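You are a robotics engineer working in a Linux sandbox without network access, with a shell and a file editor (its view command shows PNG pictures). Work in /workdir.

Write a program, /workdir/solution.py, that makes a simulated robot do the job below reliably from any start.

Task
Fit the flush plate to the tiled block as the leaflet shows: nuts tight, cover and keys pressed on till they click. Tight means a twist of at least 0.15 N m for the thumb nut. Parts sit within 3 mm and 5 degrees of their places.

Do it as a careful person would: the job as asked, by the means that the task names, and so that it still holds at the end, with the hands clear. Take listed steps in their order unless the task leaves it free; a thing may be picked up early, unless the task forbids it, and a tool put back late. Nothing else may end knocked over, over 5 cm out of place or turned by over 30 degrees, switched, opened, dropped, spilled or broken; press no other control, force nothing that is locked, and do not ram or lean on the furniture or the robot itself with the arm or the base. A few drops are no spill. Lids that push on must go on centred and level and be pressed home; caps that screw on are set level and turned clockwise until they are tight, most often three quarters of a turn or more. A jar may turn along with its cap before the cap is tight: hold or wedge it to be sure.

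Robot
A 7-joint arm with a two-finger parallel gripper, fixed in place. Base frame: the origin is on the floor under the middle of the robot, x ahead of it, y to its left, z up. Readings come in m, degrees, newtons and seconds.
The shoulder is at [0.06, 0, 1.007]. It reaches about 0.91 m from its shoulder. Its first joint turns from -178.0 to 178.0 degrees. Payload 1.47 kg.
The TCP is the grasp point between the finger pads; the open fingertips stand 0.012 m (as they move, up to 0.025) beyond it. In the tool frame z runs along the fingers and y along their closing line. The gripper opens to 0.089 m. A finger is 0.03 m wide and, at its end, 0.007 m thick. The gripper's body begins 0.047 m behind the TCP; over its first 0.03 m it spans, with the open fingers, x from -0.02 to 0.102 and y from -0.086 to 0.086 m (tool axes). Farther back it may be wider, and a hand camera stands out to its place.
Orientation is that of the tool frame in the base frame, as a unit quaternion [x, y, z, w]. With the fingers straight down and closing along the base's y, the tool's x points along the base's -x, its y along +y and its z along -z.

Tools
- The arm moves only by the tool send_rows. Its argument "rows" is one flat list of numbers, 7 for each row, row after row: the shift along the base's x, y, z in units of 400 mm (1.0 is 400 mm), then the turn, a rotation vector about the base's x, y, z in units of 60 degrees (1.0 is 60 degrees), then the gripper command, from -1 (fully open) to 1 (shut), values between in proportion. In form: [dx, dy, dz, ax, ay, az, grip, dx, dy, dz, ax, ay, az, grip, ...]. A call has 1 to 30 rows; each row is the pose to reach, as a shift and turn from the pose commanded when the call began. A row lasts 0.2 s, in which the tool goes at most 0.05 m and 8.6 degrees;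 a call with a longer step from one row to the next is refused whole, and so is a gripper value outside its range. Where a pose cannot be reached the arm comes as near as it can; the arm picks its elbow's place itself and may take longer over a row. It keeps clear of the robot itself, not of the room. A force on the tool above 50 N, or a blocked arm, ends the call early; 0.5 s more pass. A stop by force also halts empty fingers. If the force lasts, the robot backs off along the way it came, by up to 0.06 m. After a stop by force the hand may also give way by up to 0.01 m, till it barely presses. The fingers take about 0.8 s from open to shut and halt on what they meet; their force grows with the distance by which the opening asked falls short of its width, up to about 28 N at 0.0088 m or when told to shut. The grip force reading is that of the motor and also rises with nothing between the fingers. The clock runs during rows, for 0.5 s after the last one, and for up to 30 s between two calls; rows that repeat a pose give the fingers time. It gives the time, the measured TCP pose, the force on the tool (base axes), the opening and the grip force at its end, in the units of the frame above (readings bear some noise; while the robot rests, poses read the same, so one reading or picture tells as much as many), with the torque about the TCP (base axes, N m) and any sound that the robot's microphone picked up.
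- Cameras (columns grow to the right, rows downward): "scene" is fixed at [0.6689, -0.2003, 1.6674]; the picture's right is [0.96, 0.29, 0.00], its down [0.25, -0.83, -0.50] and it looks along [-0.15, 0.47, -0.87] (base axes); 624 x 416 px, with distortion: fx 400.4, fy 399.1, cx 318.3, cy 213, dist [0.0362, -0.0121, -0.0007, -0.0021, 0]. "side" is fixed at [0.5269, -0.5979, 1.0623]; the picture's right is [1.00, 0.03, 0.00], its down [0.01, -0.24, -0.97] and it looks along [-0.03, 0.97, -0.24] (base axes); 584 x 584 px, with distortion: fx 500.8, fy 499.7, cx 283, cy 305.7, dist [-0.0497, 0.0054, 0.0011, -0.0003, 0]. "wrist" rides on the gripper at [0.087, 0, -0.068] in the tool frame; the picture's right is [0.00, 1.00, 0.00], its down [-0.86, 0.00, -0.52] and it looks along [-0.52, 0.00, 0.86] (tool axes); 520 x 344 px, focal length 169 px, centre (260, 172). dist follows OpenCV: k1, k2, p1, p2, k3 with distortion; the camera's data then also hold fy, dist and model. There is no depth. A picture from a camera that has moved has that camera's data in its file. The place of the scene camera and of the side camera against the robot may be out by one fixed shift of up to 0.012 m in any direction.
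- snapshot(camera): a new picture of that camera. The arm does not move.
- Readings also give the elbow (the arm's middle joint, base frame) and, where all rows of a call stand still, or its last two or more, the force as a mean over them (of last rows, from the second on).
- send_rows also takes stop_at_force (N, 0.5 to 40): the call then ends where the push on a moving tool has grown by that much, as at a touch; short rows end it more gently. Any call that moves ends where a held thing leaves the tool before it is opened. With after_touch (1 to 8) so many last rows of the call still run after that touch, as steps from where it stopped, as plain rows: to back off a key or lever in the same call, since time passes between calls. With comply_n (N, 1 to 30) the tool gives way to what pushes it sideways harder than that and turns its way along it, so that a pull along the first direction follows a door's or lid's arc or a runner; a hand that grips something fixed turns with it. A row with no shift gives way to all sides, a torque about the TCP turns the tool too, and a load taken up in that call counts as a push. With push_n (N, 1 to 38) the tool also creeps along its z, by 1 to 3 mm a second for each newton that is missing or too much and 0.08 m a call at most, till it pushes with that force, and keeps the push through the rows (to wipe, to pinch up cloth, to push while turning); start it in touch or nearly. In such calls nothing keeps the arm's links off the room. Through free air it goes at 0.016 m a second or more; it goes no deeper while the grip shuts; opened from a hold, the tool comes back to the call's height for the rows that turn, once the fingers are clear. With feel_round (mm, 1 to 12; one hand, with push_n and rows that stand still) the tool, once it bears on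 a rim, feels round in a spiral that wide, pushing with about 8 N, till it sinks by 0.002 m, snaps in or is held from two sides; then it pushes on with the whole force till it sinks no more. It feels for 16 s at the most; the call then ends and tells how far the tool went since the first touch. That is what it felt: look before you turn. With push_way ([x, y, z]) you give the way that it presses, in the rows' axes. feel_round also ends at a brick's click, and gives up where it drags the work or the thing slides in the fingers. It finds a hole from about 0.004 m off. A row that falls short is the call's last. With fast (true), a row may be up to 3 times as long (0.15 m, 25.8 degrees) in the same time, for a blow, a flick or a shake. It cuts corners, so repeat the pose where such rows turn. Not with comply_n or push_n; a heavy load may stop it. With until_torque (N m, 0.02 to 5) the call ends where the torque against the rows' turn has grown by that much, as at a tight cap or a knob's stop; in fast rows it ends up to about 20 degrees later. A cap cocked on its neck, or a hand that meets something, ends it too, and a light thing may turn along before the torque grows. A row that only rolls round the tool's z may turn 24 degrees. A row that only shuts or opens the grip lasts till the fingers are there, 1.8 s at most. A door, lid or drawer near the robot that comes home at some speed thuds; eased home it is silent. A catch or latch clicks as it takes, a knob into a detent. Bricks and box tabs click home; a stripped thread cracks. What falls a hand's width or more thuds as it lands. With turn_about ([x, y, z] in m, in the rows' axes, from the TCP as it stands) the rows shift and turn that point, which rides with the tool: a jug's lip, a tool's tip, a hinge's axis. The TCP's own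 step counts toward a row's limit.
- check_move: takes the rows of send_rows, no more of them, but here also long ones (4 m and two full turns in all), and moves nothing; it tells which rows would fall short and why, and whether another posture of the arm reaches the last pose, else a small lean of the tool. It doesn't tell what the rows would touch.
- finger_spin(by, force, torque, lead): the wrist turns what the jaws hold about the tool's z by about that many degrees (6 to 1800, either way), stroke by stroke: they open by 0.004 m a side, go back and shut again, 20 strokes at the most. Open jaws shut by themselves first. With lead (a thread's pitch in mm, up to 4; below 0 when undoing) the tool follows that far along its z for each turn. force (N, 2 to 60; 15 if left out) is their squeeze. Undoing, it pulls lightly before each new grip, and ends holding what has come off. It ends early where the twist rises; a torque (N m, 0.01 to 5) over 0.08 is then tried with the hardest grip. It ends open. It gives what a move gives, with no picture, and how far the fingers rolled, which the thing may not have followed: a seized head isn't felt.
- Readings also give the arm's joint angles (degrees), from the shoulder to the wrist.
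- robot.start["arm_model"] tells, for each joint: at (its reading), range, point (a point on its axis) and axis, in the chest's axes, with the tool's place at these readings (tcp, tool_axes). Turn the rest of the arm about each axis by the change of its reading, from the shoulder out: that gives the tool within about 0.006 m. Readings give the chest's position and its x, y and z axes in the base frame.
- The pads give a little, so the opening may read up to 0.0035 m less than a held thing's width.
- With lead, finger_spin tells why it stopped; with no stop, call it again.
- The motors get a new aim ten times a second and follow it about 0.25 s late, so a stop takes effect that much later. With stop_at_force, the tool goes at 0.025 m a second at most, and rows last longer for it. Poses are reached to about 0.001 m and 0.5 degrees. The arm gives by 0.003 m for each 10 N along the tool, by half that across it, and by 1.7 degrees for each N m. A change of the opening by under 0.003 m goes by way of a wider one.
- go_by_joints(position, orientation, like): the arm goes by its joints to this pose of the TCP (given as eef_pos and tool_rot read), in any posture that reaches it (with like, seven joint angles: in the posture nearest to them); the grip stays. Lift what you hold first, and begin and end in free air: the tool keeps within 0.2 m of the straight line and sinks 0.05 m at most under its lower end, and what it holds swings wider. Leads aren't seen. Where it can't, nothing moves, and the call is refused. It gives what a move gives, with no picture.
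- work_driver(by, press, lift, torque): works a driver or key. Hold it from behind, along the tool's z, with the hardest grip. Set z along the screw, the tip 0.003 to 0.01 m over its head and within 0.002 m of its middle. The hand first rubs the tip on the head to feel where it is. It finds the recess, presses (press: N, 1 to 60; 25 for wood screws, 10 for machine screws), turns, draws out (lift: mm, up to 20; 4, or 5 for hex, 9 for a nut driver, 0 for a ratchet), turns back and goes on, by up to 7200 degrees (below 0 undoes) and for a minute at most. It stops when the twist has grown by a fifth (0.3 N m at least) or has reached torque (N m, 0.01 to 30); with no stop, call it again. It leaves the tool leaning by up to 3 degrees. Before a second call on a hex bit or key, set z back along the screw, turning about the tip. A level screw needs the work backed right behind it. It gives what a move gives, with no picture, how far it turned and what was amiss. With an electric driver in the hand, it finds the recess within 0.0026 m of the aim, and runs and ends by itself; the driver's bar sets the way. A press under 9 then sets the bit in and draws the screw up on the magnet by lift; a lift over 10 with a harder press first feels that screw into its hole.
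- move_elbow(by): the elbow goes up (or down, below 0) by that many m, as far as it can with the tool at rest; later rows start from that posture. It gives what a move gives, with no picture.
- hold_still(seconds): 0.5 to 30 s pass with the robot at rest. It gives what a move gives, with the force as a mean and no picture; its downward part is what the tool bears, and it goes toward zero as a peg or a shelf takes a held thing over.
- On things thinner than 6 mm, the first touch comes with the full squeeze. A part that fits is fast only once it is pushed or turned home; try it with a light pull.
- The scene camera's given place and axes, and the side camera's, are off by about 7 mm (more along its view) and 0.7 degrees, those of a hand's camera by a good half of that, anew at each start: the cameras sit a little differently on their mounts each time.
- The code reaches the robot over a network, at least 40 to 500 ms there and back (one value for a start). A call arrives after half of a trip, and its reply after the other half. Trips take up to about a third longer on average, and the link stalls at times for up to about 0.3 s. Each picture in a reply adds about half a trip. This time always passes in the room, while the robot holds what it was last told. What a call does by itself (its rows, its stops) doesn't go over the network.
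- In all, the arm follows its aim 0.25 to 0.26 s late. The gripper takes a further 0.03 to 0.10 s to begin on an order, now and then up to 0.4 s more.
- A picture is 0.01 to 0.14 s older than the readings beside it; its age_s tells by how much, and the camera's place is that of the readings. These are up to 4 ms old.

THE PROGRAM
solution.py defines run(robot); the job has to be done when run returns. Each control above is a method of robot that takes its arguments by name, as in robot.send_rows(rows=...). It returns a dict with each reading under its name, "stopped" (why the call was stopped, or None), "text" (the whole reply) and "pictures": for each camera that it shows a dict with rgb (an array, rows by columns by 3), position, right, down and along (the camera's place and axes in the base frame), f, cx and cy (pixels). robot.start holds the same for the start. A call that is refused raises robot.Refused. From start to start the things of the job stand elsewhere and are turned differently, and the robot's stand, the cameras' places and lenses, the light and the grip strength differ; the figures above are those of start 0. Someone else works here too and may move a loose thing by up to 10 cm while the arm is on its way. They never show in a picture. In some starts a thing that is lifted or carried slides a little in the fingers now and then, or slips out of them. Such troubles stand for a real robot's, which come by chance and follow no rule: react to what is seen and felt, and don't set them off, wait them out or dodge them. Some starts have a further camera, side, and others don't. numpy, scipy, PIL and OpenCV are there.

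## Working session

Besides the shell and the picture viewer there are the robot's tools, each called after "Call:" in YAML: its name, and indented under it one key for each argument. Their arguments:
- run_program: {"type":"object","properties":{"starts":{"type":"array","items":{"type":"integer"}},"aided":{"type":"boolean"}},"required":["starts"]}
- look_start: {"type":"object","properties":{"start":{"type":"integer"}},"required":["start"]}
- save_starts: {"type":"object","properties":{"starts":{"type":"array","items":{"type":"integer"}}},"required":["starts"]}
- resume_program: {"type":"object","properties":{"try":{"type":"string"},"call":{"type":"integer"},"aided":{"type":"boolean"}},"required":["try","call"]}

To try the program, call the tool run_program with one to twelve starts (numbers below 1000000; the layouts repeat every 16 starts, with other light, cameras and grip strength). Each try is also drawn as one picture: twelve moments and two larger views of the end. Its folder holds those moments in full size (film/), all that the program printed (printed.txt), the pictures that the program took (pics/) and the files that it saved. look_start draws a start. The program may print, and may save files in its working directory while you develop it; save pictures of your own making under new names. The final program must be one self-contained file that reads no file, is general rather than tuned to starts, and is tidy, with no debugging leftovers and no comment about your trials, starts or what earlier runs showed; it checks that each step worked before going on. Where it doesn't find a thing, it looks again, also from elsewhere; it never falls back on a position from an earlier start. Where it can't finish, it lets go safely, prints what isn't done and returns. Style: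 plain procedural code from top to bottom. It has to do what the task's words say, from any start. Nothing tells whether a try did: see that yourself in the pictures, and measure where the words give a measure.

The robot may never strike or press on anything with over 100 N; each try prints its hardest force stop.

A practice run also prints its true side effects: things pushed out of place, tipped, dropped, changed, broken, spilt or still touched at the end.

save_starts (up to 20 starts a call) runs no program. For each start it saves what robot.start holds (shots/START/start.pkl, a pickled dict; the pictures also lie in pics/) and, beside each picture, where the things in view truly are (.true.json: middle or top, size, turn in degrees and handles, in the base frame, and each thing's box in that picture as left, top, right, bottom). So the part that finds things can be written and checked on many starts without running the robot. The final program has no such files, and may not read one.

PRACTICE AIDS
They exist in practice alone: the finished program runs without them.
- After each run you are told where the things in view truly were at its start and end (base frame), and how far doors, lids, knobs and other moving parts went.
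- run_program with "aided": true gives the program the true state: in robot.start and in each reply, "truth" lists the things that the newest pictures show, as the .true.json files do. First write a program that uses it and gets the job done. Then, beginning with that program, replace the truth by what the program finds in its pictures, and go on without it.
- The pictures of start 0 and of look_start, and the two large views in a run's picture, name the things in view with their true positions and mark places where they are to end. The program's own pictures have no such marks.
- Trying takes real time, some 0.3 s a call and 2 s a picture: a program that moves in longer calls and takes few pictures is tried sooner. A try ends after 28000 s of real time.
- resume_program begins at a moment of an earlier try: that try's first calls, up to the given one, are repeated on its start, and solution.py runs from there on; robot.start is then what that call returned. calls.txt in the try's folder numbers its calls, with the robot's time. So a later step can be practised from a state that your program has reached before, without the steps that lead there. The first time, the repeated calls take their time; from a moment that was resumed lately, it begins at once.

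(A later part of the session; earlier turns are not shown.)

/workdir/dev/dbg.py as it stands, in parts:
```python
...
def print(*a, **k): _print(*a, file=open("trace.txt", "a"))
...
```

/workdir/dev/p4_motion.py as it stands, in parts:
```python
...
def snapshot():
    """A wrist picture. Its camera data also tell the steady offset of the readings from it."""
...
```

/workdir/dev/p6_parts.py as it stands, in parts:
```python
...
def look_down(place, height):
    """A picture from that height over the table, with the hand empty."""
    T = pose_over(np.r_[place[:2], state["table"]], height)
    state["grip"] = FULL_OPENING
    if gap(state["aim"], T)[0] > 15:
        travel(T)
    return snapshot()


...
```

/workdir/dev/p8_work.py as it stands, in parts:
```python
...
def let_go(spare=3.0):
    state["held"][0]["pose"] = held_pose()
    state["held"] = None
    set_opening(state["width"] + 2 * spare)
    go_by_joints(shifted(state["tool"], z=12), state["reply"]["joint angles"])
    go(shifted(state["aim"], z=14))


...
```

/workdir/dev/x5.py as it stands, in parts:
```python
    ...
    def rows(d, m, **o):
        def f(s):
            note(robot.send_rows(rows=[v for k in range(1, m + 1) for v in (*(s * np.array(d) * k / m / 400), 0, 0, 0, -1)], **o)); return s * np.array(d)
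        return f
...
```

Call:
run_program:
  starts: [3000,3001,3002,3003,3004,3005,3006,3007,3008,3009,3010,3011]
  aided: false

```text
start 3000: the program ran to its end; ended at 891 s after 325 calls; force stops 0; side effects: none; picture: runs/047_start3000/film.png
truly, at the start (base frame, m): rocker middle [0.373, 0.231, 0.748], turned 99.0 degrees; push rod middle [0.608, -0.001, 0.747], turned 66.0 degrees; rocker middle [0.401, 0.39, 0.754], turned 170.0 degrees; push rod middle [0.442, -0.248, 0.753], turned 151.0 degrees; guide plate middle [0.41, 0.522, 0.754], turned -89.0 degrees; mounting frame middle [0.554, 0.465, 0.753], turned -89.0 degrees; thumb nut middle [0.582, -0.353, 0.745], turned -10.0 degrees; thumb nut middle [0.451, -0.378, 0.745], turned 65.0 degrees; cover plate middle [0.575, -0.151, 0.758], turned -90.0 degrees; large flush key middle [0.384, 0.155, 0.748], turned 170.0 degrees; small flush key middle [0.39, 0.038, 0.748], turned -164.0 degrees; tiled block middle [0.54, 0.145, 0.769], turned -90.0 degrees; key board middle [0.515, -0.151, 0.758], turned -90.0 degrees
truly, at the end (base frame, m): rocker middle [0.551, 0.171, 0.768], turned -90.0 degrees; push rod middle [0.541, 0.171, 0.779], turned 142.0 degrees; rocker middle [0.551, 0.119, 0.768], turned -90.0 degrees; push rod middle [0.541, 0.118, 0.779], turned -166.0 degrees; guide plate middle [0.54, 0.144, 0.789], turned -90.0 degrees; mounting frame middle [0.539, 0.145, 0.793], turned -90.0 degrees; thumb nut middle [0.54, 0.227, 0.795], turned 0.0 degrees; thumb nut middle [0.54, 0.063, 0.795], turned 73.0 degrees; cover plate middle [0.54, 0.145, 0.798], turned -90.0 degrees; large flush key middle [0.54, 0.174, 0.808], turned -90.0 degrees; small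 flush key middle [0.54, 0.117, 0.808], turned -90.0 degrees; tiled block middle [0.54, 0.145, 0.769], turned -90.0 degrees; key board middle [0.515, -0.151, 0.758], turned -90.0 degrees; flush plate leaflet middle [0.84, 0.145, 0.873], turned -90.0 degrees; rocker board middle [0.492, 0.465, 0.744], turned -89.0 degrees
The flush plate is fitted.

start 3001: the program ran to its end; ended at 822 s after 327 calls; force stops 0; side effects: none; picture: runs/047_start3001/film.png
truly, at the start (base frame, m): rocker middle [0.156, 0.488, 0.748], turned -132.0 degrees; push rod middle [0.704, 0.063, 0.753], turned 59.0 degrees; rocker middle [0.392, 0.294, 0.748], turned 117.0 degrees; push rod middle [0.586, 0.104, 0.756], turned -14.0 degrees; guide plate middle [0.195, 0.574, 0.754], turned -45.0 degrees; mounting frame middle [0.337, 0.634, 0.753], turned -45.0 degrees; thumb nut middle [0.59, 0.054, 0.745], turned 105.0 degrees; thumb nut middle [0.613, 0.009, 0.745], turned -176.0 degrees; cover plate middle [0.764, 0.198, 0.758], turned -45.0 degrees; large flush key middle [0.461, 0.221, 0.748], turned 97.0 degrees; small flush key middle [0.769, -0.07, 0.748], turned 56.0 degrees
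truly, at the end (base frame, m): rocker middle [0.552, 0.367, 0.768], turned -45.0 degrees; push rod middle [0.508, 0.396, 0.779], turned -60.0 degrees; rocker middle [0.516, 0.404, 0.768], turned -45.0 degrees; push rod middle [0.545, 0.359, 0.779], turned -58.0 degrees; guide plate middle [0.527, 0.378, 0.789], turned -45.0 degrees; mounting frame middle [0.527, 0.379, 0.793], turned 135.0 degrees; thumb nut middle [0.469, 0.436, 0.795], turned 100.0 degrees; thumb nut middle [0.585, 0.32, 0.795], turned 153.0 degrees; cover plate middle [0.527, 0.378, 0.798], turned -45.0 degrees; large flush key middle [0.506, 0.399, 0.808], turned 135.0 degrees; small flush key middle [0.547, 0.358, 0.808], turned -45.0 degrees; tiled block middle [0.527, 0.378, 0.769], turned -45.0 degrees; key board middle [0.721, 0.156, 0.758], turned -45.0 degrees; flush plate leaflet middle [0.683, 0.65, 0.873], turned -57.0 degrees; rocker board middle [0.293, 0.59, 0.744], turned -45.0 degrees
truly, parts that move: teal mailer front wall turns from 90 (shut) to 0 (open) degrees: 0 at the start, 0 to 0 on the way, 0 at the end; teal mailer right front ear turns from 90 (shut) to 0 (open) degrees: -0 at the start, -0 to -0 on the way, -0 at the end; teal mailer left front ear turns from 90 (shut) to 0 (open) degrees: -0 at the start, -0 to -0 on the way, -0 at the end
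The flush plate is fitted.

start 3002: the program ran to its end; ended at 874 s after 330 calls; force stops 0; side effects: none; picture: runs/047_start3002/film.png
truly, at the start (base frame, m): rocker middle [0.28, 0.252, 0.748], turned -3.0 degrees; push rod middle [0.688, -0.13, 0.747], turned 124.0 degrees; rocker middle [0.087, 0.393, 0.748], turned -144.0 degrees; push rod middle [0.552, -0.015, 0.753], turned 121.0 degrees; guide plate middle [0.153, 0.489, 0.754], turned -46.0 degrees; mounting frame middle [0.296, 0.546, 0.753], turned -46.0 degrees; thumb nut middle [0.64, -0.16, 0.745], turned 69.0 degrees; thumb nut middle [0.612, -0.046, 0.751], turned -9.0 degrees; cover plate middle [0.693, 0.127, 0.758], turned -45.0 degrees; large flush key middle [0.528, 0.087, 0.754], turned -45.0 degrees; small flush key middle [0.806, -0.112, 0.748], turned 21.0 degrees; rocker board middle [0.251, 0.503, 0.744], turned -46.0 degrees; tiled block middle [0.456, 0.308, 0.769], turned -45.0 degrees; flush plate leaflet middle [0.668, 0.52, 0.873], turned -45.0 degrees
truly, at the end (base frame, m): rocker middle [0.445, 0.333, 0.768], turned -45.0 degrees; push rod middle [0.438, 0.326, 0.779], turned 10.0 degrees; rocker middle [0.482, 0.297, 0.768], turned -45.0 degrees; push rod middle [0.474, 0.289, 0.779], turned -160.0 degrees; guide plate middle [0.456, 0.308, 0.789], turned -45.0 degrees; mounting frame middle [0.456, 0.308, 0.793], turned 135.0 degrees; thumb nut middle [0.514, 0.249, 0.795], turned 56.0 degrees; thumb nut middle [0.398, 0.365, 0.795], turned -15.0 degrees; cover plate middle [0.456, 0.307, 0.798], turned -45.0 degrees; large flush key middle [0.435, 0.328, 0.808], turned -45.0 degrees; small flush key middle [0.475, 0.287, 0.808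], turned -45.0 degrees; tiled block middle [0.456, 0.307, 0.769], turned -45.0 degrees; key board middle [0.651, 0.085, 0.758], turned -45.0 degrees; flush plate leaflet middle [0.668, 0.52, 0.873], turned -45.0 degrees; rocker board middle [0.251, 0.503, 0.744], turned -46.0 degrees
The flush plate is fitted.

start 3003: the program ran to its end; ended at 1285 s after 359 calls; force stops 0; side effects: none; picture: runs/047_start3003/film.png
truly, at the start (base frame, m): rocker middle [0.188, 0.334, 0.748], turned -134.0 degrees; push rod middle [0.522, -0.042, 0.747], turned 112.0 degrees; rocker middle [0.291, 0.241, 0.748], turned -100.0 degrees; push rod middle [0.625, 0.321, 0.756], turned -29.0 degrees; guide plate middle [0.105, 0.531, 0.754], turned -47.0 degrees; mounting frame middle [0.25, 0.585, 0.753], turned -47.0 degrees; thumb nut middle [0.727, -0.026, 0.745], turned -131.0 degrees; thumb nut middle [0.661, -0.149, 0.745], turned -133.0 degrees; cover plate middle [0.658, 0.163, 0.758], turned -45.0 degrees; large flush key middle [0.718, -0.11, 0.748], turned 148.0 degrees; small flush key middle [0.393, 0.169, 0.748], turned 41.0 degrees; key board middle [0.615, 0.12, 0.758], turned -45.0 degrees
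truly, at the end (base frame, m): rocker middle [0.445, 0.332, 0.768], turned -45.0 degrees; push rod middle [0.403, 0.36, 0.779], turned 68.0 degrees; rocker middle [0.41, 0.368, 0.768], turned -45.0 degrees; push rod middle [0.44, 0.323, 0.779], turned -125.0 degrees; guide plate middle [0.421, 0.342, 0.789], turned -45.0 degrees; mounting frame middle [0.42, 0.342, 0.793], turned 135.0 degrees; thumb nut middle [0.362, 0.401, 0.795], turned -83.0 degrees; thumb nut middle [0.479, 0.285, 0.795], turned -141.0 degrees; cover plate middle [0.42, 0.343, 0.798], turned -45.0 degrees; large flush key middle [0.4, 0.363, 0.808], turned -45.0 degrees; small flush key middle [0.44, 0.323, 0.808], turned -45.0 degrees; tiled block middle [0.42, 0.343, 0.769], turned -45.0 degrees; key board middle [0.615, 0.12, 0.758], turned -45.0 degrees; flush plate leaflet middle [0.628, 0.559, 0.873], turned -42.0 degrees; rocker board middle [0.204, 0.543, 0.744], turned -47.0 degrees
The flush plate is fitted.

start 3004: the program ran to its end; ended at 1015 s after 364 calls; force stops 0; side effects: none; picture: runs/047_start3004/film.png
truly, at the start (base frame, m): rocker middle [0.263, 0.318, 0.748], turned 170.0 degrees; push rod middle [0.783, 0.067, 0.747], turned 92.0 degrees; rocker middle [0.076, 0.478, 0.748], turned 33.0 degrees; push rod middle [0.751, 0.023, 0.747], turned 89.0 degrees; guide plate middle [0.156, 0.56, 0.754], turned -44.0 degrees; mounting frame middle [0.297, 0.621, 0.753], turned -44.0 degrees; thumb nut middle [0.719, 0.013, 0.745], turned -77.0 degrees; thumb nut middle [0.414, 0.139, 0.745], turned -120.0 degrees; cover plate middle [0.693, 0.198, 0.758], turned -45.0 degrees; large flush key middle [0.382, 0.225, 0.748], turned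 169.0 degrees; small flush key middle [0.532, 0.032, 0.748], turned 36.0 degrees; tiled block middle [0.456, 0.378, 0.769], turned -45.0 degrees; rocker board middle [0.254, 0.577, 0.744], turned -44.0 degrees; flush plate leaflet middle [0.598, 0.661, 0.873], turned -50.0 degrees
truly, at the end (base frame, m): rocker middle [0.445, 0.404, 0.768], turned -45.0 degrees; push rod middle [0.438, 0.396, 0.779], turned -61.0 degrees; rocker middle [0.482, 0.367, 0.768], turned -45.0 degrees; push rod middle [0.474, 0.36, 0.779], turned 89.0 degrees; guide plate middle [0.457, 0.378, 0.789], turned -45.0 degrees; mounting frame middle [0.456, 0.378, 0.793], turned 135.0 degrees; thumb nut middle [0.514, 0.32, 0.795], turned 100.0 degrees; thumb nut middle [0.398, 0.436, 0.795], turned -126.0 degrees; cover plate middle [0.456, 0.378, 0.798], turned -45.0 degrees; large flush key middle [0.435, 0.399, 0.808], turned 135.0 degrees; small flush key middle [0.476, 0.358, 0.808], turned -45.0 degrees; tiled block middle [0.456, 0.378, 0.769], turned -45.0 degrees; key board middle [0.648, 0.157, 0.758], turned -45.0 degrees; flush plate leaflet middle [0.598, 0.661, 0.873], turned -50.0 degrees; rocker board middle [0.254, 0.577, 0.744], turned -44.0 degrees
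The flush plate is fitted.

start 3005: the program ran to its end; ended at 999 s after 491 calls; force stops 0; side effects: none; picture: runs/047_start3005/film.png
truly, at the start (base frame, m): rocker middle [0.333, 0.458, 0.754], turned 74.0 degrees; push rod middle [0.694, 0.323, 0.752], turned -128.0 degrees; rocker middle [0.168, 0.464, 0.748], turned 61.0 degrees; push rod middle [0.564, 0.22, 0.747], turned 130.0 degrees; guide plate middle [0.217, 0.565, 0.754], turned -42.0 degrees; mounting frame middle [0.357, 0.632, 0.753], turned -42.0 degrees; thumb nut middle [0.737, -0.063, 0.745], turned 134.0 degrees; thumb nut middle [0.887, 0.069, 0.745], turned -102.0 degrees; cover plate middle [0.764, 0.198, 0.758], turned -45.0 degrees; large flush key middle [0.36, 0.334, 0.748], turned 147.0 degrees; small flush key middle [0.653, 0.104, 0.754], turned -45.0 degrees; tiled block middle [0.527, 0.378, 0.769], turned -45.0 degrees; rocker board middle [0.315, 0.586, 0.744], turned -42.0 degrees
truly, at the end (base frame, m): rocker middle [0.515, 0.404, 0.768], turned -45.0 degrees; push rod middle [0.508, 0.396, 0.779], turned 83.0 degrees; rocker middle [0.552, 0.368, 0.768], turned -45.0 degrees; push rod middle [0.544, 0.359, 0.779], turned 19.0 degrees; guide plate middle [0.527, 0.377, 0.789], turned -45.0 degrees; mounting frame middle [0.527, 0.378, 0.793], turned 135.0 degrees; thumb nut middle [0.585, 0.32, 0.795], turned -175.0 degrees; thumb nut middle [0.469, 0.436, 0.795], turned -103.0 degrees; cover plate middle [0.527, 0.378, 0.798], turned -45.0 degrees; large flush key middle [0.506, 0.399, 0.808], turned 135.0 degrees; small flush key middle [0.547, 0.358, 0.808], turned -45.0 degrees; tiled block middle [0.527, 0.378, 0.769],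 turned -45.0 degrees; key board middle [0.721, 0.156, 0.758], turned -45.0 degrees; flush plate leaflet middle [0.742, 0.588, 0.873], turned -51.0 degrees; rocker board middle [0.315, 0.586, 0.744], turned -42.0 degrees
The flush plate is fitted.

start 3006: the program ran to its end; ended at 853 s after 366 calls; force stops 0; side effects: none; picture: runs/047_start3006/film.png
truly, at the start (base frame, m): rocker middle [0.328, -0.185, 0.748], turned -158.0 degrees; push rod middle [0.305, -0.585, 0.747], turned -143.0 degrees; rocker middle [0.346, 0.045, 0.754], turned 73.0 degrees; push rod middle [0.427, -0.52, 0.753], turned 151.0 degrees; guide plate middle [0.355, 0.15, 0.754], turned -85.0 degrees; mounting frame middle [0.502, 0.104, 0.753], turned -85.0 degrees; thumb nut middle [0.363, -0.649, 0.745], turned 113.0 degrees; thumb nut middle [0.518, -0.693, 0.745], turned -49.0 degrees; cover plate middle [0.53, -0.5, 0.758], turned -90.0 degrees; large flush key middle [0.385, -0.412, 0.754], turned -90.0 degrees; small flush key middle [0.315, -0.275, 0.748], turned 94.0 degrees; tiled block middle [0.49, -0.205, 0.769], turned -90.0 degrees; flush plate leaflet middle [0.79, -0.228, 0.873], turned -83.0 degrees; rocker board middle [0.44, 0.099, 0.744], turned -85.0 degrees; key board middle [0.47, -0.5, 0.758], turned -90.0 degrees
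truly, at the end (base frame, m): rocker middle [0.501, -0.179, 0.768], turned -90.0 degrees; push rod middle [0.489, -0.18, 0.779], turned -77.0 degrees; rocker middle [0.5, -0.23, 0.768], turned -90.0 degrees; push rod middle [0.49, -0.231, 0.779], turned 139.0 degrees; guide plate middle [0.49, -0.205, 0.789], turned -90.0 degrees; mounting frame middle [0.49, -0.205, 0.793], turned 90.0 degrees; thumb nut middle [0.49, -0.123, 0.795], turned 176.0 degrees; thumb nut middle [0.49, -0.287, 0.795], turned -40.0 degrees; cover plate middle [0.49, -0.205, 0.798], turned -90.0 degrees; large flush key middle [0.49, -0.176, 0.808], turned -90.0 degrees; small flush key middle [0.49, -0.233, 0.808], turned 90.0 degrees; tiled block middle [0.49, -0.205, 0.769], turned -90.0 degrees; key board middle [0.47, -0.5, 0.758], turned -90.0 degrees; flush plate leaflet middle [0.79, -0.228, 0.873], turned -83.0 degrees; rocker board middle [0.44, 0.099, 0.744], turned -85.0 degrees
The flush plate is fitted.

start 3007: the program ran to its end; ended at 823 s after 359 calls; force stops 0; side effects: none; picture: runs/047_start3007/film.png
truly, at the start (base frame, m): rocker middle [0.288, 0.229, 0.748], turned 157.0 degrees; push rod middle [0.561, 0.102, 0.753], turned -83.0 degrees; rocker middle [0.187, 0.377, 0.754], turned -177.0 degrees; push rod middle [0.45, 0.013, 0.747], turned -103.0 degrees; guide plate middle [0.108, 0.479, 0.754], turned -41.0 degrees; mounting frame middle [0.246, 0.549, 0.753], turned -41.0 degrees; thumb nut middle [0.513, 0.11, 0.751], turned 71.0 degrees; thumb nut middle [0.554, -0.069, 0.745], turned 15.0 degrees; cover plate middle [0.702, 0.133, 0.758], turned -46.0 degrees; large flush key middle [0.821, -0.035, 0.748], turned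 -65.0 degrees; small flush key middle [0.735, -0.145, 0.748], turned -48.0 degrees; rocker board middle [0.205, 0.502, 0.744], turned -41.0 degrees; fingertip towel middle [0.155, 0.807, 0.763], its own corners [[0.206, 0.835, 0.743], [0.236, 0.743, 0.743], [0.181, 0.706, 0.743], [0.186, 0.886, 0.743]], 27% lying open; tiled block middle [0.456, 0.308, 0.769], turned -45.0 degrees
truly, at the end (base frame, m): rocker middle [0.445, 0.334, 0.768], turned -45.0 degrees; push rod middle [0.438, 0.325, 0.779], turned 53.0 degrees; rocker middle [0.482, 0.296, 0.768], turned -45.0 degrees; push rod middle [0.475, 0.288, 0.779], turned -180.0 degrees; guide plate middle [0.456, 0.307, 0.789], turned -45.0 degrees; mounting frame middle [0.457, 0.307, 0.793], turned 135.0 degrees; thumb nut middle [0.398, 0.365, 0.795], turned 124.0 degrees; thumb nut middle [0.514, 0.25, 0.795], turned 24.0 degrees; cover plate middle [0.456, 0.307, 0.798], turned -45.0 degrees; large flush key middle [0.435, 0.328, 0.808], turned -45.0 degrees; small flush key middle [0.476, 0.288, 0.808], turned -45.0 degrees; tiled block middle [0.456, 0.307, 0.769], turned -45.0 degrees; key board middle [0.659, 0.091, 0.758], turned -46.0 degrees; flush plate leaflet middle [0.705, 0.482, 0.873], turned -44.0 degrees; rocker board middle [0.205, 0.502, 0.744], turned -41.0 degrees
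truly, parts that move: teal mailer front wall turns from 90 (shut) to 0 (open) degrees: 0 at the start, 0 to 0 on the way, 0 at the end; teal mailer right front ear turns from 90 (shut) to 0 (open) degrees: -0 at the start, -0 to -0 on the way, -0 at the end; teal mailer left front ear turns from 90 (shut) to 0 (open) degrees: -0 at the start, -0 to -0 on the way, -0 at the end; teal mailer left inner wall turns from 90 (shut) to 0 (open) degrees: 0 at the start, 0 to 0 on the way, 0 at the end; teal mailer right inner wall turns from 90 (shut) to 0 (open) degrees: 0 at the start, 0 to 0 on the way, 0 at the end; teal mailer left wall top turns from 90 (shut) to 0 (open) degrees: 0 at the start, 0 to 0 on the way, 0 at the end
The flush plate is fitted.

start 3008: the program ran to its end; ended at 807 s after 315 calls; force stops 0; side effects: none; picture: runs/047_start3008/film.png
truly, at the start (base frame, m): rocker middle [0.312, 0.517, 0.754], turned -143.0 degrees; push rod middle [0.778, 0.007, 0.747], turned -49.0 degrees; rocker middle [0.314, 0.367, 0.748], turned -150.0 degrees; push rod middle [0.7, -0.053, 0.747], turned -172.0 degrees; guide plate middle [0.177, 0.606, 0.754], turned -48.0 degrees; mounting frame middle [0.322, 0.659, 0.753], turned -48.0 degrees; thumb nut middle [0.839, 0.133, 0.745], turned -125.0 degrees; thumb nut middle [0.478, 0.161, 0.745], turned -78.0 degrees; cover plate middle [0.728, 0.233, 0.758], turned -45.0 degrees; large flush key middle [0.413, 0.263, 0.748], turned -126.0 degrees; small flush key middle [0.664, 0.067, 0.754], turned 81.0 degrees; tiled block middle [0.491, 0.414, 0.769], turned -45.0 degrees; key board middle [0.686, 0.191, 0.758], turned -45.0 degrees
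truly, at the end (base frame, m): rocker middle [0.518, 0.402, 0.768], turned -45.0 degrees; push rod middle [0.474, 0.432, 0.779], turned 42.0 degrees; rocker middle [0.481, 0.439, 0.768], turned -45.0 degrees; push rod middle [0.51, 0.395, 0.779], turned -144.0 degrees; guide plate middle [0.492, 0.413, 0.789], turned -45.0 degrees; mounting frame middle [0.492, 0.414, 0.793], turned 135.0 degrees; thumb nut middle [0.549, 0.356, 0.795], turned -69.0 degrees; thumb nut middle [0.433, 0.472, 0.795], turned -82.0 degrees; cover plate middle [0.491, 0.414, 0.798], turned -45.0 degrees; large flush key middle [0.471, 0.434, 0.808], turned -45.0 degrees; small flush key middle [0.511, 0.394, 0.808], turned -45.0 degrees; tiled block middle [0.491, 0.414, 0.769], turned -45.0 degrees; key board middle [0.686, 0.191, 0.758], turned -45.0 degrees; flush plate leaflet middle [0.676, 0.655, 0.873], turned -48.0 degrees; rocker board middle [0.276, 0.618, 0.744], turned -48.0 degrees
The flush plate is fitted.

start 3009: the program ran to its end; ended at 872 s after 330 calls; force stops 0; side effects: none; picture: runs/047_start3009/film.png
truly, at the start (base frame, m): rocker middle [0.319, 0.096, 0.748], turned -179.0 degrees; push rod middle [0.381, -0.4, 0.753], turned -8.0 degrees; rocker middle [0.349, -0.029, 0.748], turned -7.0 degrees; push rod middle [0.297, -0.569, 0.747], turned -79.0 degrees; guide plate middle [0.393, 0.24, 0.754], turned -88.0 degrees; mounting frame middle [0.538, 0.187, 0.753], turned -88.0 degrees; thumb nut middle [0.297, -0.365, 0.745], turned 27.0 degrees; thumb nut middle [0.377, -0.359, 0.751], turned 20.0 degrees; cover plate middle [0.53, -0.4, 0.758], turned -90.0 degrees; large flush key middle [0.334, -0.196, 0.748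], turned -35.0 degrees; small flush key middle [0.546, -0.594, 0.748], turned -113.0 degrees; tiled block middle [0.49, -0.105, 0.769], turned -90.0 degrees; key board middle [0.47, -0.4, 0.758], turned -90.0 degrees
truly, at the end (base frame, m): rocker middle [0.5, -0.131, 0.768], turned -90.0 degrees; push rod middle [0.489, -0.079, 0.779], turned 1.0 degrees; rocker middle [0.501, -0.079, 0.768], turned -90.0 degrees; push rod middle [0.489, -0.13, 0.779], turned 166.0 degrees; guide plate middle [0.49, -0.105, 0.789], turned -90.0 degrees; mounting frame middle [0.491, -0.105, 0.793], turned 90.0 degrees; thumb nut middle [0.49, -0.187, 0.795], turned -26.0 degrees; thumb nut middle [0.49, -0.023, 0.795], turned 31.0 degrees; cover plate middle [0.49, -0.105, 0.798], turned -90.0 degrees; large flush key middle [0.49, -0.076, 0.808], turned -90.0 degrees; small flush key middle [0.49, -0.133, 0.808], turned 90.0 degrees; tiled block middle [0.49, -0.105, 0.769], turned -90.0 degrees; key board middle [0.47, -0.4, 0.758], turned -90.0 degrees; flush plate leaflet middle [0.79, -0.159, 0.873], turned -95.0 degrees; rocker board middle [0.476, 0.185, 0.744], turned -88.0 degrees
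The flush plate is fitted.

start 3010: the program ran to its end; ended at 790 s after 329 calls; force stops 0; side effects: none; picture: runs/047_start3010/film.png
truly, at the start (base frame, m): rocker middle [0.145, 0.494, 0.748], turned 10.0 degrees; push rod middle [0.593, 0.12, 0.753], turned 169.0 degrees; rocker middle [0.272, 0.431, 0.748], turned 86.0 degrees; push rod middle [0.494, 0.122, 0.747], turned 115.0 degrees; guide plate middle [0.117, 0.645, 0.754], turned -45.0 degrees; mounting frame middle [0.259, 0.704, 0.753], turned -45.0 degrees; thumb nut middle [0.398, 0.234, 0.745], turned 176.0 degrees; thumb nut middle [0.57, 0.084, 0.745], turned -67.0 degrees; cover plate middle [0.693, 0.269, 0.758], turned -45.0 degrees; large flush key middle [0.528, 0.228, 0.754], turned -45.0 degrees; small flush key middle [0.582, 0.175, 0.754], turned -45.0 degrees; rocker board middle [0.215, 0.66, 0.744], turned -45.0 degrees
truly, at the end (base frame, m): rocker middle [0.482, 0.438, 0.768], turned -45.0 degrees; push rod middle [0.439, 0.467, 0.779], turned 61.0 degrees; rocker middle [0.446, 0.474, 0.768], turned -45.0 degrees; push rod middle [0.475, 0.43, 0.779], turned -132.0 degrees; guide plate middle [0.457, 0.449, 0.789], turned -45.0 degrees; mounting frame middle [0.455, 0.448, 0.793], turned -45.0 degrees; thumb nut middle [0.398, 0.507, 0.795], turned 164.0 degrees; thumb nut middle [0.514, 0.391, 0.795], turned -108.0 degrees; cover plate middle [0.456, 0.449, 0.798], turned -45.0 degrees; large flush key middle [0.436, 0.469, 0.808], turned -45.0 degrees; small flush key middle [0.476, 0.429, 0.808], turned 134.0 degrees; tiled block middle [0.456, 0.449, 0.769], turned -45.0 degrees; key board middle [0.651, 0.226, 0.758], turned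 -45.0 degrees; flush plate leaflet middle [0.659, 0.676, 0.873], turned -55.0 degrees; rocker board middle [0.215, 0.66, 0.744], turned -45.0 degrees
The flush plate is fitted.

start 3011: the program ran to its end; ended at 1217 s after 388 calls; force stops 0; side effects: none; picture: runs/047_start3011/film.png
truly, at the start (base frame, m): rocker middle [0.264, 0.457, 0.754], turned 128.0 degrees; push rod middle [0.71, 0.008, 0.747], turned -40.0 degrees; rocker middle [0.306, 0.333, 0.748], turned -91.0 degrees; push rod middle [0.777, 0.004, 0.747], turned 149.0 degrees; guide plate middle [0.161, 0.602, 0.754], turned -47.0 degrees; mounting frame middle [0.305, 0.658, 0.753], turned -47.0 degrees; thumb nut middle [0.442, 0.188, 0.745], turned -89.0 degrees; thumb nut middle [0.565, 0.074, 0.745], turned -118.0 degrees; cover plate middle [0.728, 0.233, 0.758], turned -45.0 degrees; large flush key middle [0.564, 0.193, 0.754], turned -45.0 degrees; small flush key middle [0.624, 0.109, 0.754], turned 87.0 degrees; key board middle [0.686, 0.191, 0.758], turned -45.0 degrees
truly, at the end (base frame, m): rocker middle [0.516, 0.403, 0.768], turned -45.0 degrees; push rod middle [0.474, 0.432, 0.779], turned 41.0 degrees; rocker middle [0.48, 0.439, 0.768], turned -45.0 degrees; push rod middle [0.511, 0.396, 0.779], turned -139.0 degrees; guide plate middle [0.492, 0.414, 0.789], turned -45.0 degrees; mounting frame middle [0.49, 0.414, 0.793], turned 135.0 degrees; thumb nut middle [0.433, 0.471, 0.795], turned -103.0 degrees; thumb nut middle [0.549, 0.356, 0.795], turned -123.0 degrees; cover plate middle [0.491, 0.414, 0.798], turned -45.0 degrees; large flush key middle [0.47, 0.434, 0.808], turned -45.0 degrees; small flush key middle [0.511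, 0.394, 0.808], turned -44.0 degrees; tiled block middle [0.491, 0.414, 0.769], turned -45.0 degrees; key board middle [0.686, 0.191, 0.758], turned -45.0 degrees; flush plate leaflet middle [0.753, 0.582, 0.873], turned -41.0 degrees; rocker board middle [0.259, 0.615, 0.744], turned -47.0 degrees
The flush plate is fitted.
```

```bash
cd /workdir; md5sum solution.py runs/047_start3000/solution.py; for d in runs/047_start*; do echo "$d recoveries: $(grep hold_still $d/calls.txt | awk '{printf "#%s(%ss) ",$1,$2}') spins: $(grep -c finger_spin $d/calls.txt)"; done
rm -f /tmp/a.png; python3 - <<'E'
import cv2,glob,numpy as np
t=[]
for d in sorted(glob.glob('/workdir/runs/047_start*')):
    im=cv2.imread(d+'/film.png')[600:,640:]; im=cv2.resize(im,None,fx=0.66,fy=0.66,interpolation=cv2.INTER_AREA); cv2.putText(im,d[-4:],(14,22),0,0.7,(0,0,255),2); t.append(im)
cv2.imwrite('/tmp/a.png',np.vstack([np.hstack(t[i:i+3]) for i in range(0,12,3)]))
E
```

```text
cf0d7f28c4ce2a21b00e24e6e181a1d4  solution.py
cf0d7f28c4ce2a21b00e24e6e181a1d4  runs/047_start3000/solution.py
runs/047_start3000 recoveries:  spins: 8
runs/047_start3001 recoveries: #68(131.4s) #262(722.6s)  spins: 7
runs/047_start3002 recoveries:  spins: 7
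runs/047_start3003 recoveries: #27(56.1s) #146(447.9s) #169(719.2s)  spins: 25
runs/047_start3004 recoveries: #150(446.8s)  spins: 7
runs/047_start3005 recoveries: #271(745.4s) #415(911.1s) #464(970.6s)  spins: 7
runs/047_start3006 recoveries:  spins: 8
runs/047_start3007 recoveries: #171(554.4s) #193(582.4s)  spins: 8
runs/047_start3008 recoveries:  spins: 8
runs/047_start3009 recoveries: #43(108.6s)  spins: 8
runs/047_start3010 recoveries: #204(629.8s)  spins: 10
runs/047_start3011 recoveries: #139(410.3s) #162(632.6s)  spins: 23
```

View /tmp/a.png

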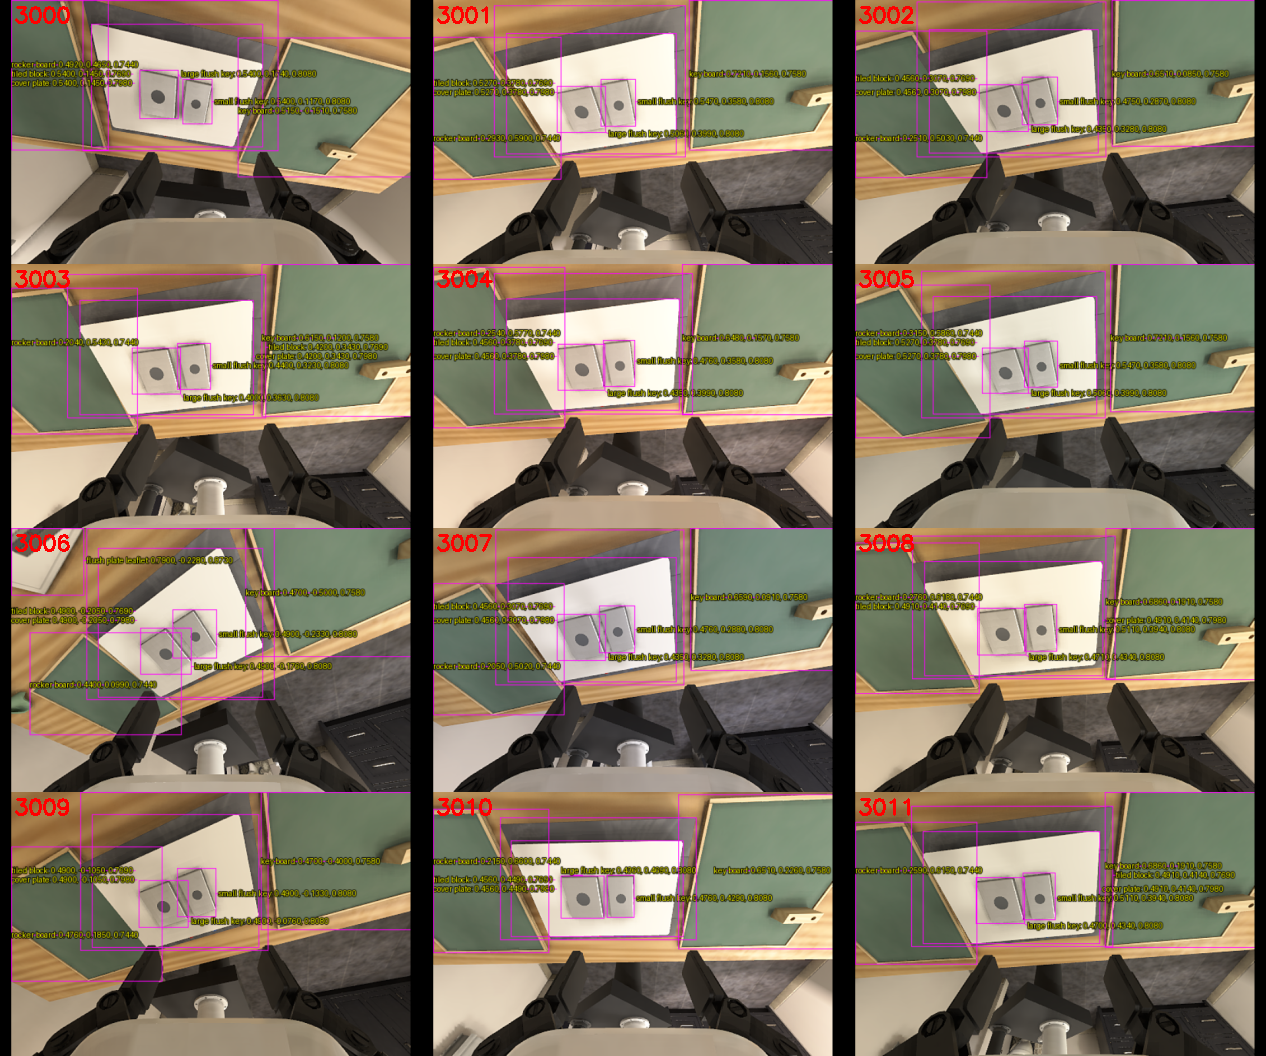

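```bash
cd /workdir; for s in 3003 3011 3010; do echo "== $s"; a=$(grep -n finger_spin runs/047_start$s/calls.txt | head -1 | cut -d: -f1); b=$(grep -n finger_spin runs/047_start$s/calls.txt | tail -1 | cut -d: -f1); sed -n "$((a-3)),$((b+3))p" runs/047_start$s/calls.txt | tr '\n' ';' | sed 's/send_rows/R/g; s/snapshot/SNAP/g; s/go_by_joints/J/g; s/finger_spin/SPIN/g; s/ s / /g'; echo; done; grep -h "spun" runs/0[23]*_start*/trace.txt 2>/dev/null | awk '{print $4}' | sort -n | uniq -c | awk '{printf "%s:%s ",$2,$1}'; echo; grep -l "does not get tight" runs/*/trace.txt; grep -h -m1 -A1 "finger_spin {'by': 90" runs/046_start2013/log.txt | cut -c1-1200
```

```text
== 3003
135 210.0 SNAP;136 211.2 J;137 212.6 R;138 273.8 SPIN;139 350.5 SPIN;140 372.9 SPIN;141 392.2 SPIN;142 400.5 SPIN;143 411.9 SPIN;144 427.4 SPIN;145 446.7 SPIN;146 447.9 hold_still;147 449.1 R;148 450.8 R;149 452.6 R;150 452.9 SNAP;151 454.5 R;152 454.8 SNAP;153 457.0 R;154 457.3 SNAP;155 458.8 R;156 460.0 J;157 461.0 J;158 462.6 R;159 463.9 R;160 464.2 SNAP;161 547.7 SPIN;162 562.0 SPIN;163 570.3 SPIN;164 601.3 SPIN;165 609.6 SPIN;166 673.8 SPIN;167 688.9 SPIN;168 717.9 SPIN;169 719.2 hold_still;170 720.3 R;171 722.1 R;172 724.1 R;173 724.3 SNAP;174 726.7 R;175 727.0 SNAP;176 728.5 R;177 729.5 J;178 731.1 R;179 732.4 R;180 732.7 SNAP;181 744.3 SPIN;182 759.2 SPIN;183 781.8 SPIN;184 790.2 SPIN;185 840.6 SPIN;186 852.0 SPIN;187 853.5 R;188 853.8 SNAP;189 856.5 R;190 856.8 SNAP;191 861.3 R;192 861.6 SNAP;193 863.3 R;194 866.1 J;195 868.1 R;196 868.3 SNAP;197 869.8 R;198 870.8 J;199 872.4 R;200 873.8 R;201 874.0 SNAP;202 875.3 R;203 881.6 R;204 881.8 SNAP;205 883.0 J;206 884.4 R;207 944.6 SPIN;208 1027.2 SPIN;209 1038.7 SPIN;210 1040.2 R;211 1040.5 SNAP;212 1042.3 R;
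== 3011
128 175.3 J;129 176.3 R;130 177.3 R;131 244.5 SPIN;132 312.3 SPIN;133 332.0 SPIN;134 346.6 SPIN;135 376.0 SPIN;136 384.0 SPIN;137 394.9 SPIN;138 409.2 SPIN;139 410.3 hold_still;140 411.2 R;141 412.8 R;142 417.4 R;143 417.6 SNAP;144 418.8 R;145 418.9 SNAP;146 420.8 R;147 420.9 SNAP;148 422.1 R;149 422.9 J;150 424.2 R;151 425.0 R;152 426.1 R;153 426.2 SNAP;154 441.9 SPIN;155 449.9 SPIN;156 461.0 SPIN;157 490.2 SPIN;158 501.0 SPIN;159 527.2 SPIN;160 596.8 SPIN;161 631.5 SPIN;162 632.6 hold_still;163 633.5 R;164 635.1 R;165 636.0 R;166 639.4 J;167 640.9 R;168 640.9 SNAP;169 643.0 R;170 643.0 SNAP;171 644.3 R;172 645.0 J;173 645.8 J;174 647.1 R;175 648.1 R;176 648.1 SNAP;177 673.2 SPIN;178 688.0 SPIN;179 756.1 SPIN;180 767.2 SPIN;181 768.5 R;182 768.6 SNAP;183 770.4 R;184 770.4 SNAP;185 773.3 R;186 773.3 SNAP;187 776.6 R;188 777.3 R;189 777.4 SNAP;190 778.6 R;191 780.1 J;192 780.9 J;193 782.2 R;194 783.0 R;195 784.1 R;196 784.2 SNAP;197 785.2 R;198 789.0 R;199 789.0 SNAP;200 789.9 J;201 790.6 J;202 791.9 R;203 852.2 SPIN;204 927.6 SPIN;205 938.4 SPIN;206 939.7 R;207 939.8 SNAP;208 945.0 R;
== 3010
123 166.1 J;124 166.9 J;125 168.1 R;126 229.8 SPIN;127 298.7 SPIN;128 317.6 SPIN;129 332.6 SPIN;130 343.8 SPIN;131 355.2 SPIN;132 356.6 R;133 356.6 SNAP;134 359.7 R;135 359.7 SNAP;136 362.8 R;137 362.9 SNAP;138 372.4 R;139 373.1 R;140 373.2 SNAP;141 381.1 R;142 381.9 J;143 382.9 J;144 384.4 R;145 385.9 R;146 387.1 R;147 388.1 R;148 394.7 R;149 395.5 R;150 397.6 R;151 398.6 R;152 399.4 J;153 400.2 R;154 402.3 R;155 402.4 SNAP;156 404.7 R;157 404.8 SNAP;158 407.0 R;159 407.1 SNAP;160 408.4 R;161 409.2 J;162 410.0 J;163 411.5 R;164 412.7 R;165 412.8 SNAP;166 413.8 R;167 418.0 R;168 418.1 SNAP;169 418.9 J;170 420.1 R;171 480.0 SPIN;172 548.1 SPIN;173 568.3 SPIN;174 579.6 SPIN;175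 580.9 R;176 581.0 SNAP;177 583.6 R;
0.0:8 1.0:68 2.0:56 11.0:24 16.0:1 17.0:3 21.0:9 33.0:1 34.0:1 39.0:1 40.0:1 41.0:3 44.0:1 45.0:1 48.0:1 54.0:1 55.0:5 86.0:1 90.0:3 100.0:1 140.0:1 142.0:1 146.0:1 174.0:1 180.0:1 184.0:4 195.0:1 207.0:1 212.0:1 213.0:1 222.0:3 252.0:1 360.0:1 540.0:2 720.0:3 850.0:1 890.0:2 900.0:17 910.0:2 930.0:2 978.0:1 1020.0:1 1030.0:2 1031.0:1 1032.0:1 1038.0:2 1040.0:8 1041.0:1 1044.0:1 1045.0:14 1046.0:2 1047.0:1 1050.0:6 1060.0:7 1070.0:5 1080.0:105 1081.0:1 1085.0:1 1086.0:1 1090.0:38 1100.0:10 1101.0:1 1110.0:9 1120.0:3 1200.0:1 
runs/022_start16/trace.txt
runs/031_start85/trace.txt
runs/033_start111/trace.txt
#278 finger_spin {'by': 90, 'force': 15, 'torque': 0.25, 'lead': 1.0} [nut]
   time_s: 646.4 | eef_pos: [0.4687, 0.4361, 0.8166] | tool_rot: [0.981, 0.192, 0.003, -0.001] | force: [0.4, 0.8, 0.0] | mean force: [0.02, 0.1, -0.14] | torque: [-0.04, 0.01, 0.03] | width: 0.0343 | grasp_force: 0.1 | joint angles: [37.7, 34.3, 10.9, 95.6, -8.0, 50.4, 29.7] | elbow: [0.2181, 0.1363, 1.2182] | chest position: [0.0001, -0.0001, 1.0069] | chest axes: [[1.0, 0.0, 0.0], [0.0, 1.0, 0.0], [0.0, 0.0, 1.0]] | fingers rolled: 2.0 | strokes: 2 | stopped: the twist at the wrist rose to the torque asked for
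```

```bash
cd /workdir; cat > solution.py <<'E'
def run(robot):
    tight = 0
    for i in range(7):
        r = robot.finger_spin(by=90 if tight else 1440, force=15, torque=0.25, lead=1.0)
        nuts = [(t["centre"], t["yaw"], t["tilt"]) for t in r.get("truth") or [] if t["name"] == "thumb nut"]
        print(i, r["time_s"], "rolled", r["fingers rolled"], "strokes", r.get("strokes"), "|", r["stopped"], "|", r["eef_pos"], r.get("heard"))
        tight = tight + 1 if r["stopped"] and (abs(r["fingers rolled"]) < 30 or not tight) else 0
        s = robot.snapshot(camera="wrist")
        print("   ", [(t["centre"], t["yaw"], t["tilt"]) for t in s.get("truth") or [] if t["name"] == "thumb nut"])
E
```

```text
(no output)
```

Call:
resume_program:
  try: "047_start3011"
  call: 132
  aided: true

```text
start 3011: the program ran to its end; ended at 468 s after 14 calls; force stops 0; side effects: flush nut is still touched; picture: runs/048_start3011/film.png
truly, at the start (base frame, m): rocker middle [0.264, 0.457, 0.754], turned 128.0 degrees; push rod middle [0.71, 0.008, 0.747], turned -40.0 degrees; rocker middle [0.306, 0.333, 0.748], turned -91.0 degrees; push rod middle [0.777, 0.004, 0.747], turned 149.0 degrees; guide plate middle [0.161, 0.602, 0.754], turned -47.0 degrees; mounting frame middle [0.305, 0.658, 0.753], turned -47.0 degrees; thumb nut middle [0.442, 0.188, 0.745], turned -89.0 degrees; thumb nut middle [0.565, 0.074, 0.745], turned -118.0 degrees; cover plate middle [0.728, 0.233, 0.758], turned -45.0 degrees; large flush key middle [0.564, 0.193, 0.754], turned -45.0 degrees; small flush key middle [0.624, 0.109, 0.754], turned 87.0 degrees; key board middle [0.686, 0.191, 0.758], turned -45.0 degrees
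truly, at the end (base frame, m): rocker middle [0.517, 0.403, 0.768], turned -45.0 degrees; push rod middle [0.71, 0.008, 0.747], turned -40.0 degrees; rocker middle [0.48, 0.439, 0.768], turned -45.0 degrees; push rod middle [0.777, 0.004, 0.747], turned 149.0 degrees; guide plate middle [0.492, 0.414, 0.789], turned -45.0 degrees; mounting frame middle [0.491, 0.414, 0.793], turned 135.0 degrees; thumb nut middle [0.433, 0.472, 0.795], turned -96.0 degrees; thumb nut middle [0.565, 0.074, 0.745], turned -118.0 degrees; cover plate middle [0.728, 0.233, 0.758], turned -45.0 degrees; large flush key middle [0.564, 0.193, 0.754], turned -45.0 degrees; small flush key middle [0.624, 0.109, 0.754], turned 87.0 degrees; tiled block middle [0.491, 0.414, 0.769], turned -45.0 degrees; rocker board middle [0.259, 0.615, 0.744], turned -47.0 degrees; flush plate leaflet middle [0.753, 0.582, 0.873], turned -41.0 degrees; key board middle [0.686, 0.191, 0.758], turned -45.0 degrees
0 332.0 rolled 21.0 strokes 2 | the twist at the wrist rose to the torque asked for | [0.4339, 0.4718, 0.8175] None
    [([0.433, 0.472, 0.795], -94.0, 0), ([0.565, 0.074, 0.745], -118.0, 0)]
1 343.1 rolled 1.0 strokes 2 | the twist at the wrist rose to the torque asked for | [0.434, 0.4719, 0.8174] None
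    [([0.433, 0.472, 0.795], -94.0, 0), ([0.565, 0.074, 0.745], -118.0, 0)]
2 357.8 rolled 90.0 strokes 3 | None | [0.4332, 0.4717, 0.8174] None
    [([0.433, 0.472, 0.795], -95.0, 0), ([0.565, 0.074, 0.745], -118.0, 0)]
3 369.0 rolled 2.0 strokes 2 | the twist at the wrist rose to the torque asked for | [0.4334, 0.4714, 0.8174] None
    [([0.433, 0.472, 0.795], -95.0, 0), ([0.565, 0.074, 0.745], -118.0, 0)]
4 396.1 rolled 59.0 strokes 4 | the twist at the wrist rose to the torque asked for | [0.4333, 0.4719, 0.8176] None
    [([0.433, 0.472, 0.795], -96.0, 0), ([0.565, 0.074, 0.745], -118.0, 0)]
5 447.8 rolled 233.0 strokes 9 | the arm has no room for the strokes | [0.4321, 0.4713, 0.8187] None
    [([0.433, 0.472, 0.795], -96.0, 0), ([0.565, 0.074, 0.745], -118.0, 0)]
6 468.0 rolled 3.0 strokes 3 | the arm has no room for the strokes | [0.432, 0.4713, 0.8188] None
    [([0.433, 0.472, 0.795], -96.0, 0), ([0.565, 0.074, 0.745], -118.0, 0)]
```

```bash
cd /workdir; cp dev/old5/tidy_047.py solution.py; md5sum solution.py; cat runs/048_start3011/printed.txt
```

```text
cf0d7f28c4ce2a21b00e24e6e181a1d4  solution.py
0 332.0 rolled 21.0 strokes 2 | the twist at the wrist rose to the torque asked for | [0.4339, 0.4718, 0.8175] None
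    [([0.433, 0.472, 0.795], -94.0, 0), ([0.565, 0.074, 0.745], -118.0, 0)]
1 343.1 rolled 1.0 strokes 2 | the twist at the wrist rose to the torque asked for | [0.434, 0.4719, 0.8174] None
    [([0.433, 0.472, 0.795], -94.0, 0), ([0.565, 0.074, 0.745], -118.0, 0)]
2 357.8 rolled 90.0 strokes 3 | None | [0.4332, 0.4717, 0.8174] None
    [([0.433, 0.472, 0.795], -95.0, 0), ([0.565, 0.074, 0.745], -118.0, 0)]
3 369.0 rolled 2.0 strokes 2 | the twist at the wrist rose to the torque asked for | [0.4334, 0.4714, 0.8174] None
    [([0.433, 0.472, 0.795], -95.0, 0), ([0.565, 0.074, 0.745], -118.0, 0)]
4 396.1 rolled 59.0 strokes 4 | the twist at the wrist rose to the torque asked for | [0.4333, 0.4719, 0.8176] None
    [([0.433, 0.472, 0.795], -96.0, 0), ([0.565, 0.074, 0.745], -118.0, 0)]
5 447.8 rolled 233.0 strokes 9 | the arm has no room for the strokes | [0.4321, 0.4713, 0.8187] None
    [([0.433, 0.472, 0.795], -96.0, 0), ([0.565, 0.074, 0.745], -118.0, 0)]
6 468.0 rolled 3.0 strokes 3 | the arm has no room for the strokes | [0.432, 0.4713, 0.8188] None
    [([0.433, 0.472, 0.795], -96.0, 0), ([0.565, 0.074, 0.745], -118.0, 0)]
```

```bash
cd /workdir; for r in 022_start16 031_start85 033_start111; do echo "== $r: $(tail -1 runs/$r/printed.txt | cut -c1-100)"; grep -E "spun|does not get tight" runs/$r/trace.txt | awk '/spun/{printf "%s%s ",$4,($0~/twist/?"T":($0~/room/?"room":"-"))} /get tight/{printf "| "}'; echo; done
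python3 - <<'E'
import glob,re,collections
C=collections.Counter(); rows=[]
for f in sorted(glob.glob('/workdir/runs/0[234]*_start*/log.txt')):
    L=open(f).read().splitlines()
    g=[float(m[1]) for l in L for m in [re.search(r'width: 0.02[12]\d* \| grasp_force: ([\d.]+)',l)] if m]
    n=sum('finger_spin' in l and l.startswith('#') for l in L)
    if g and n>=6: rows.append((round(max(g),1),n,f.split('/')[3]))
rows.sort(); print(len(rows)); print([(a,b) for a,b,c in rows])
E
```

```text
== 022_start16: 
1080.0- 1080.0- 86.0- 0.0- 180.0- 0.0- 0.0- 0.0- 0.0- 0.0- | 
== 031_start85: failed steps [5]
1100.0- 1080.0- 1080.0- 360.0- | 1090.0- 900.0- 1080.0- 1080.0- 720.0- | 1090.0- 1080.0- 1080.0- 540.0- | 1090.0- 1080.0- 1080.0- 1080.0- 1080.0- 890.0- 900.0- 720.0- | | 
== 033_start111: failed steps [5, 10]
1080.0- 900.0- 1080.0- 850.0- | 1090.0- 1080.0- 1080.0- 540.0- | 1080.0- 1080.0- 1080.0- 900.0- | 1080.0- 1080.0- 1080.0- 900.0- 890.0- 900.0- 720.0- | | 
41
[(0.1, 7), (0.1, 8), (0.2, 6), (0.2, 8), (0.2, 8), (1.5, 8), (13.2, 7), (15.6, 9), (16.4, 21), (16.6, 7), (20.4, 7), (21.2, 8), (21.2, 8), (22.4, 7), (25.2, 8), (26.0, 8), (26.2, 8), (27.3, 7), (27.5, 8), (27.7, 7), (27.7, 7), (27.9, 6), (28.0, 7), (28.0, 8), (28.0, 10), (28.1, 8), (28.1, 8), (28.1, 8), (28.1, 8), (28.1, 19), (28.2, 8), (28.3, 8), (28.3, 8), (28.4, 7), (28.4, 7), (28.4, 8), (28.4, 13), (28.5, 7), (28.5, 7), (28.8, 7), (28.8, 10)]
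```

```bash
cd /workdir; cat > solution.py <<'E'
def run(robot):
    for i in range(18):
        torque = (0.25, 0.2, 0.2)[i % 3]
        r = robot.finger_spin(by=90, force=15, torque=torque, lead=1.0)
        print(i, torque, r["time_s"], "rolled", r["fingers rolled"], "strokes", r.get("strokes"), "|", r["stopped"], "|", r["eef_pos"], r["torque"])
    print("grip", robot.send_rows(rows=[0, 0, 0, 0, 0, 0, 1.0])["grasp_force"])
E
```

```text
(no output)
```

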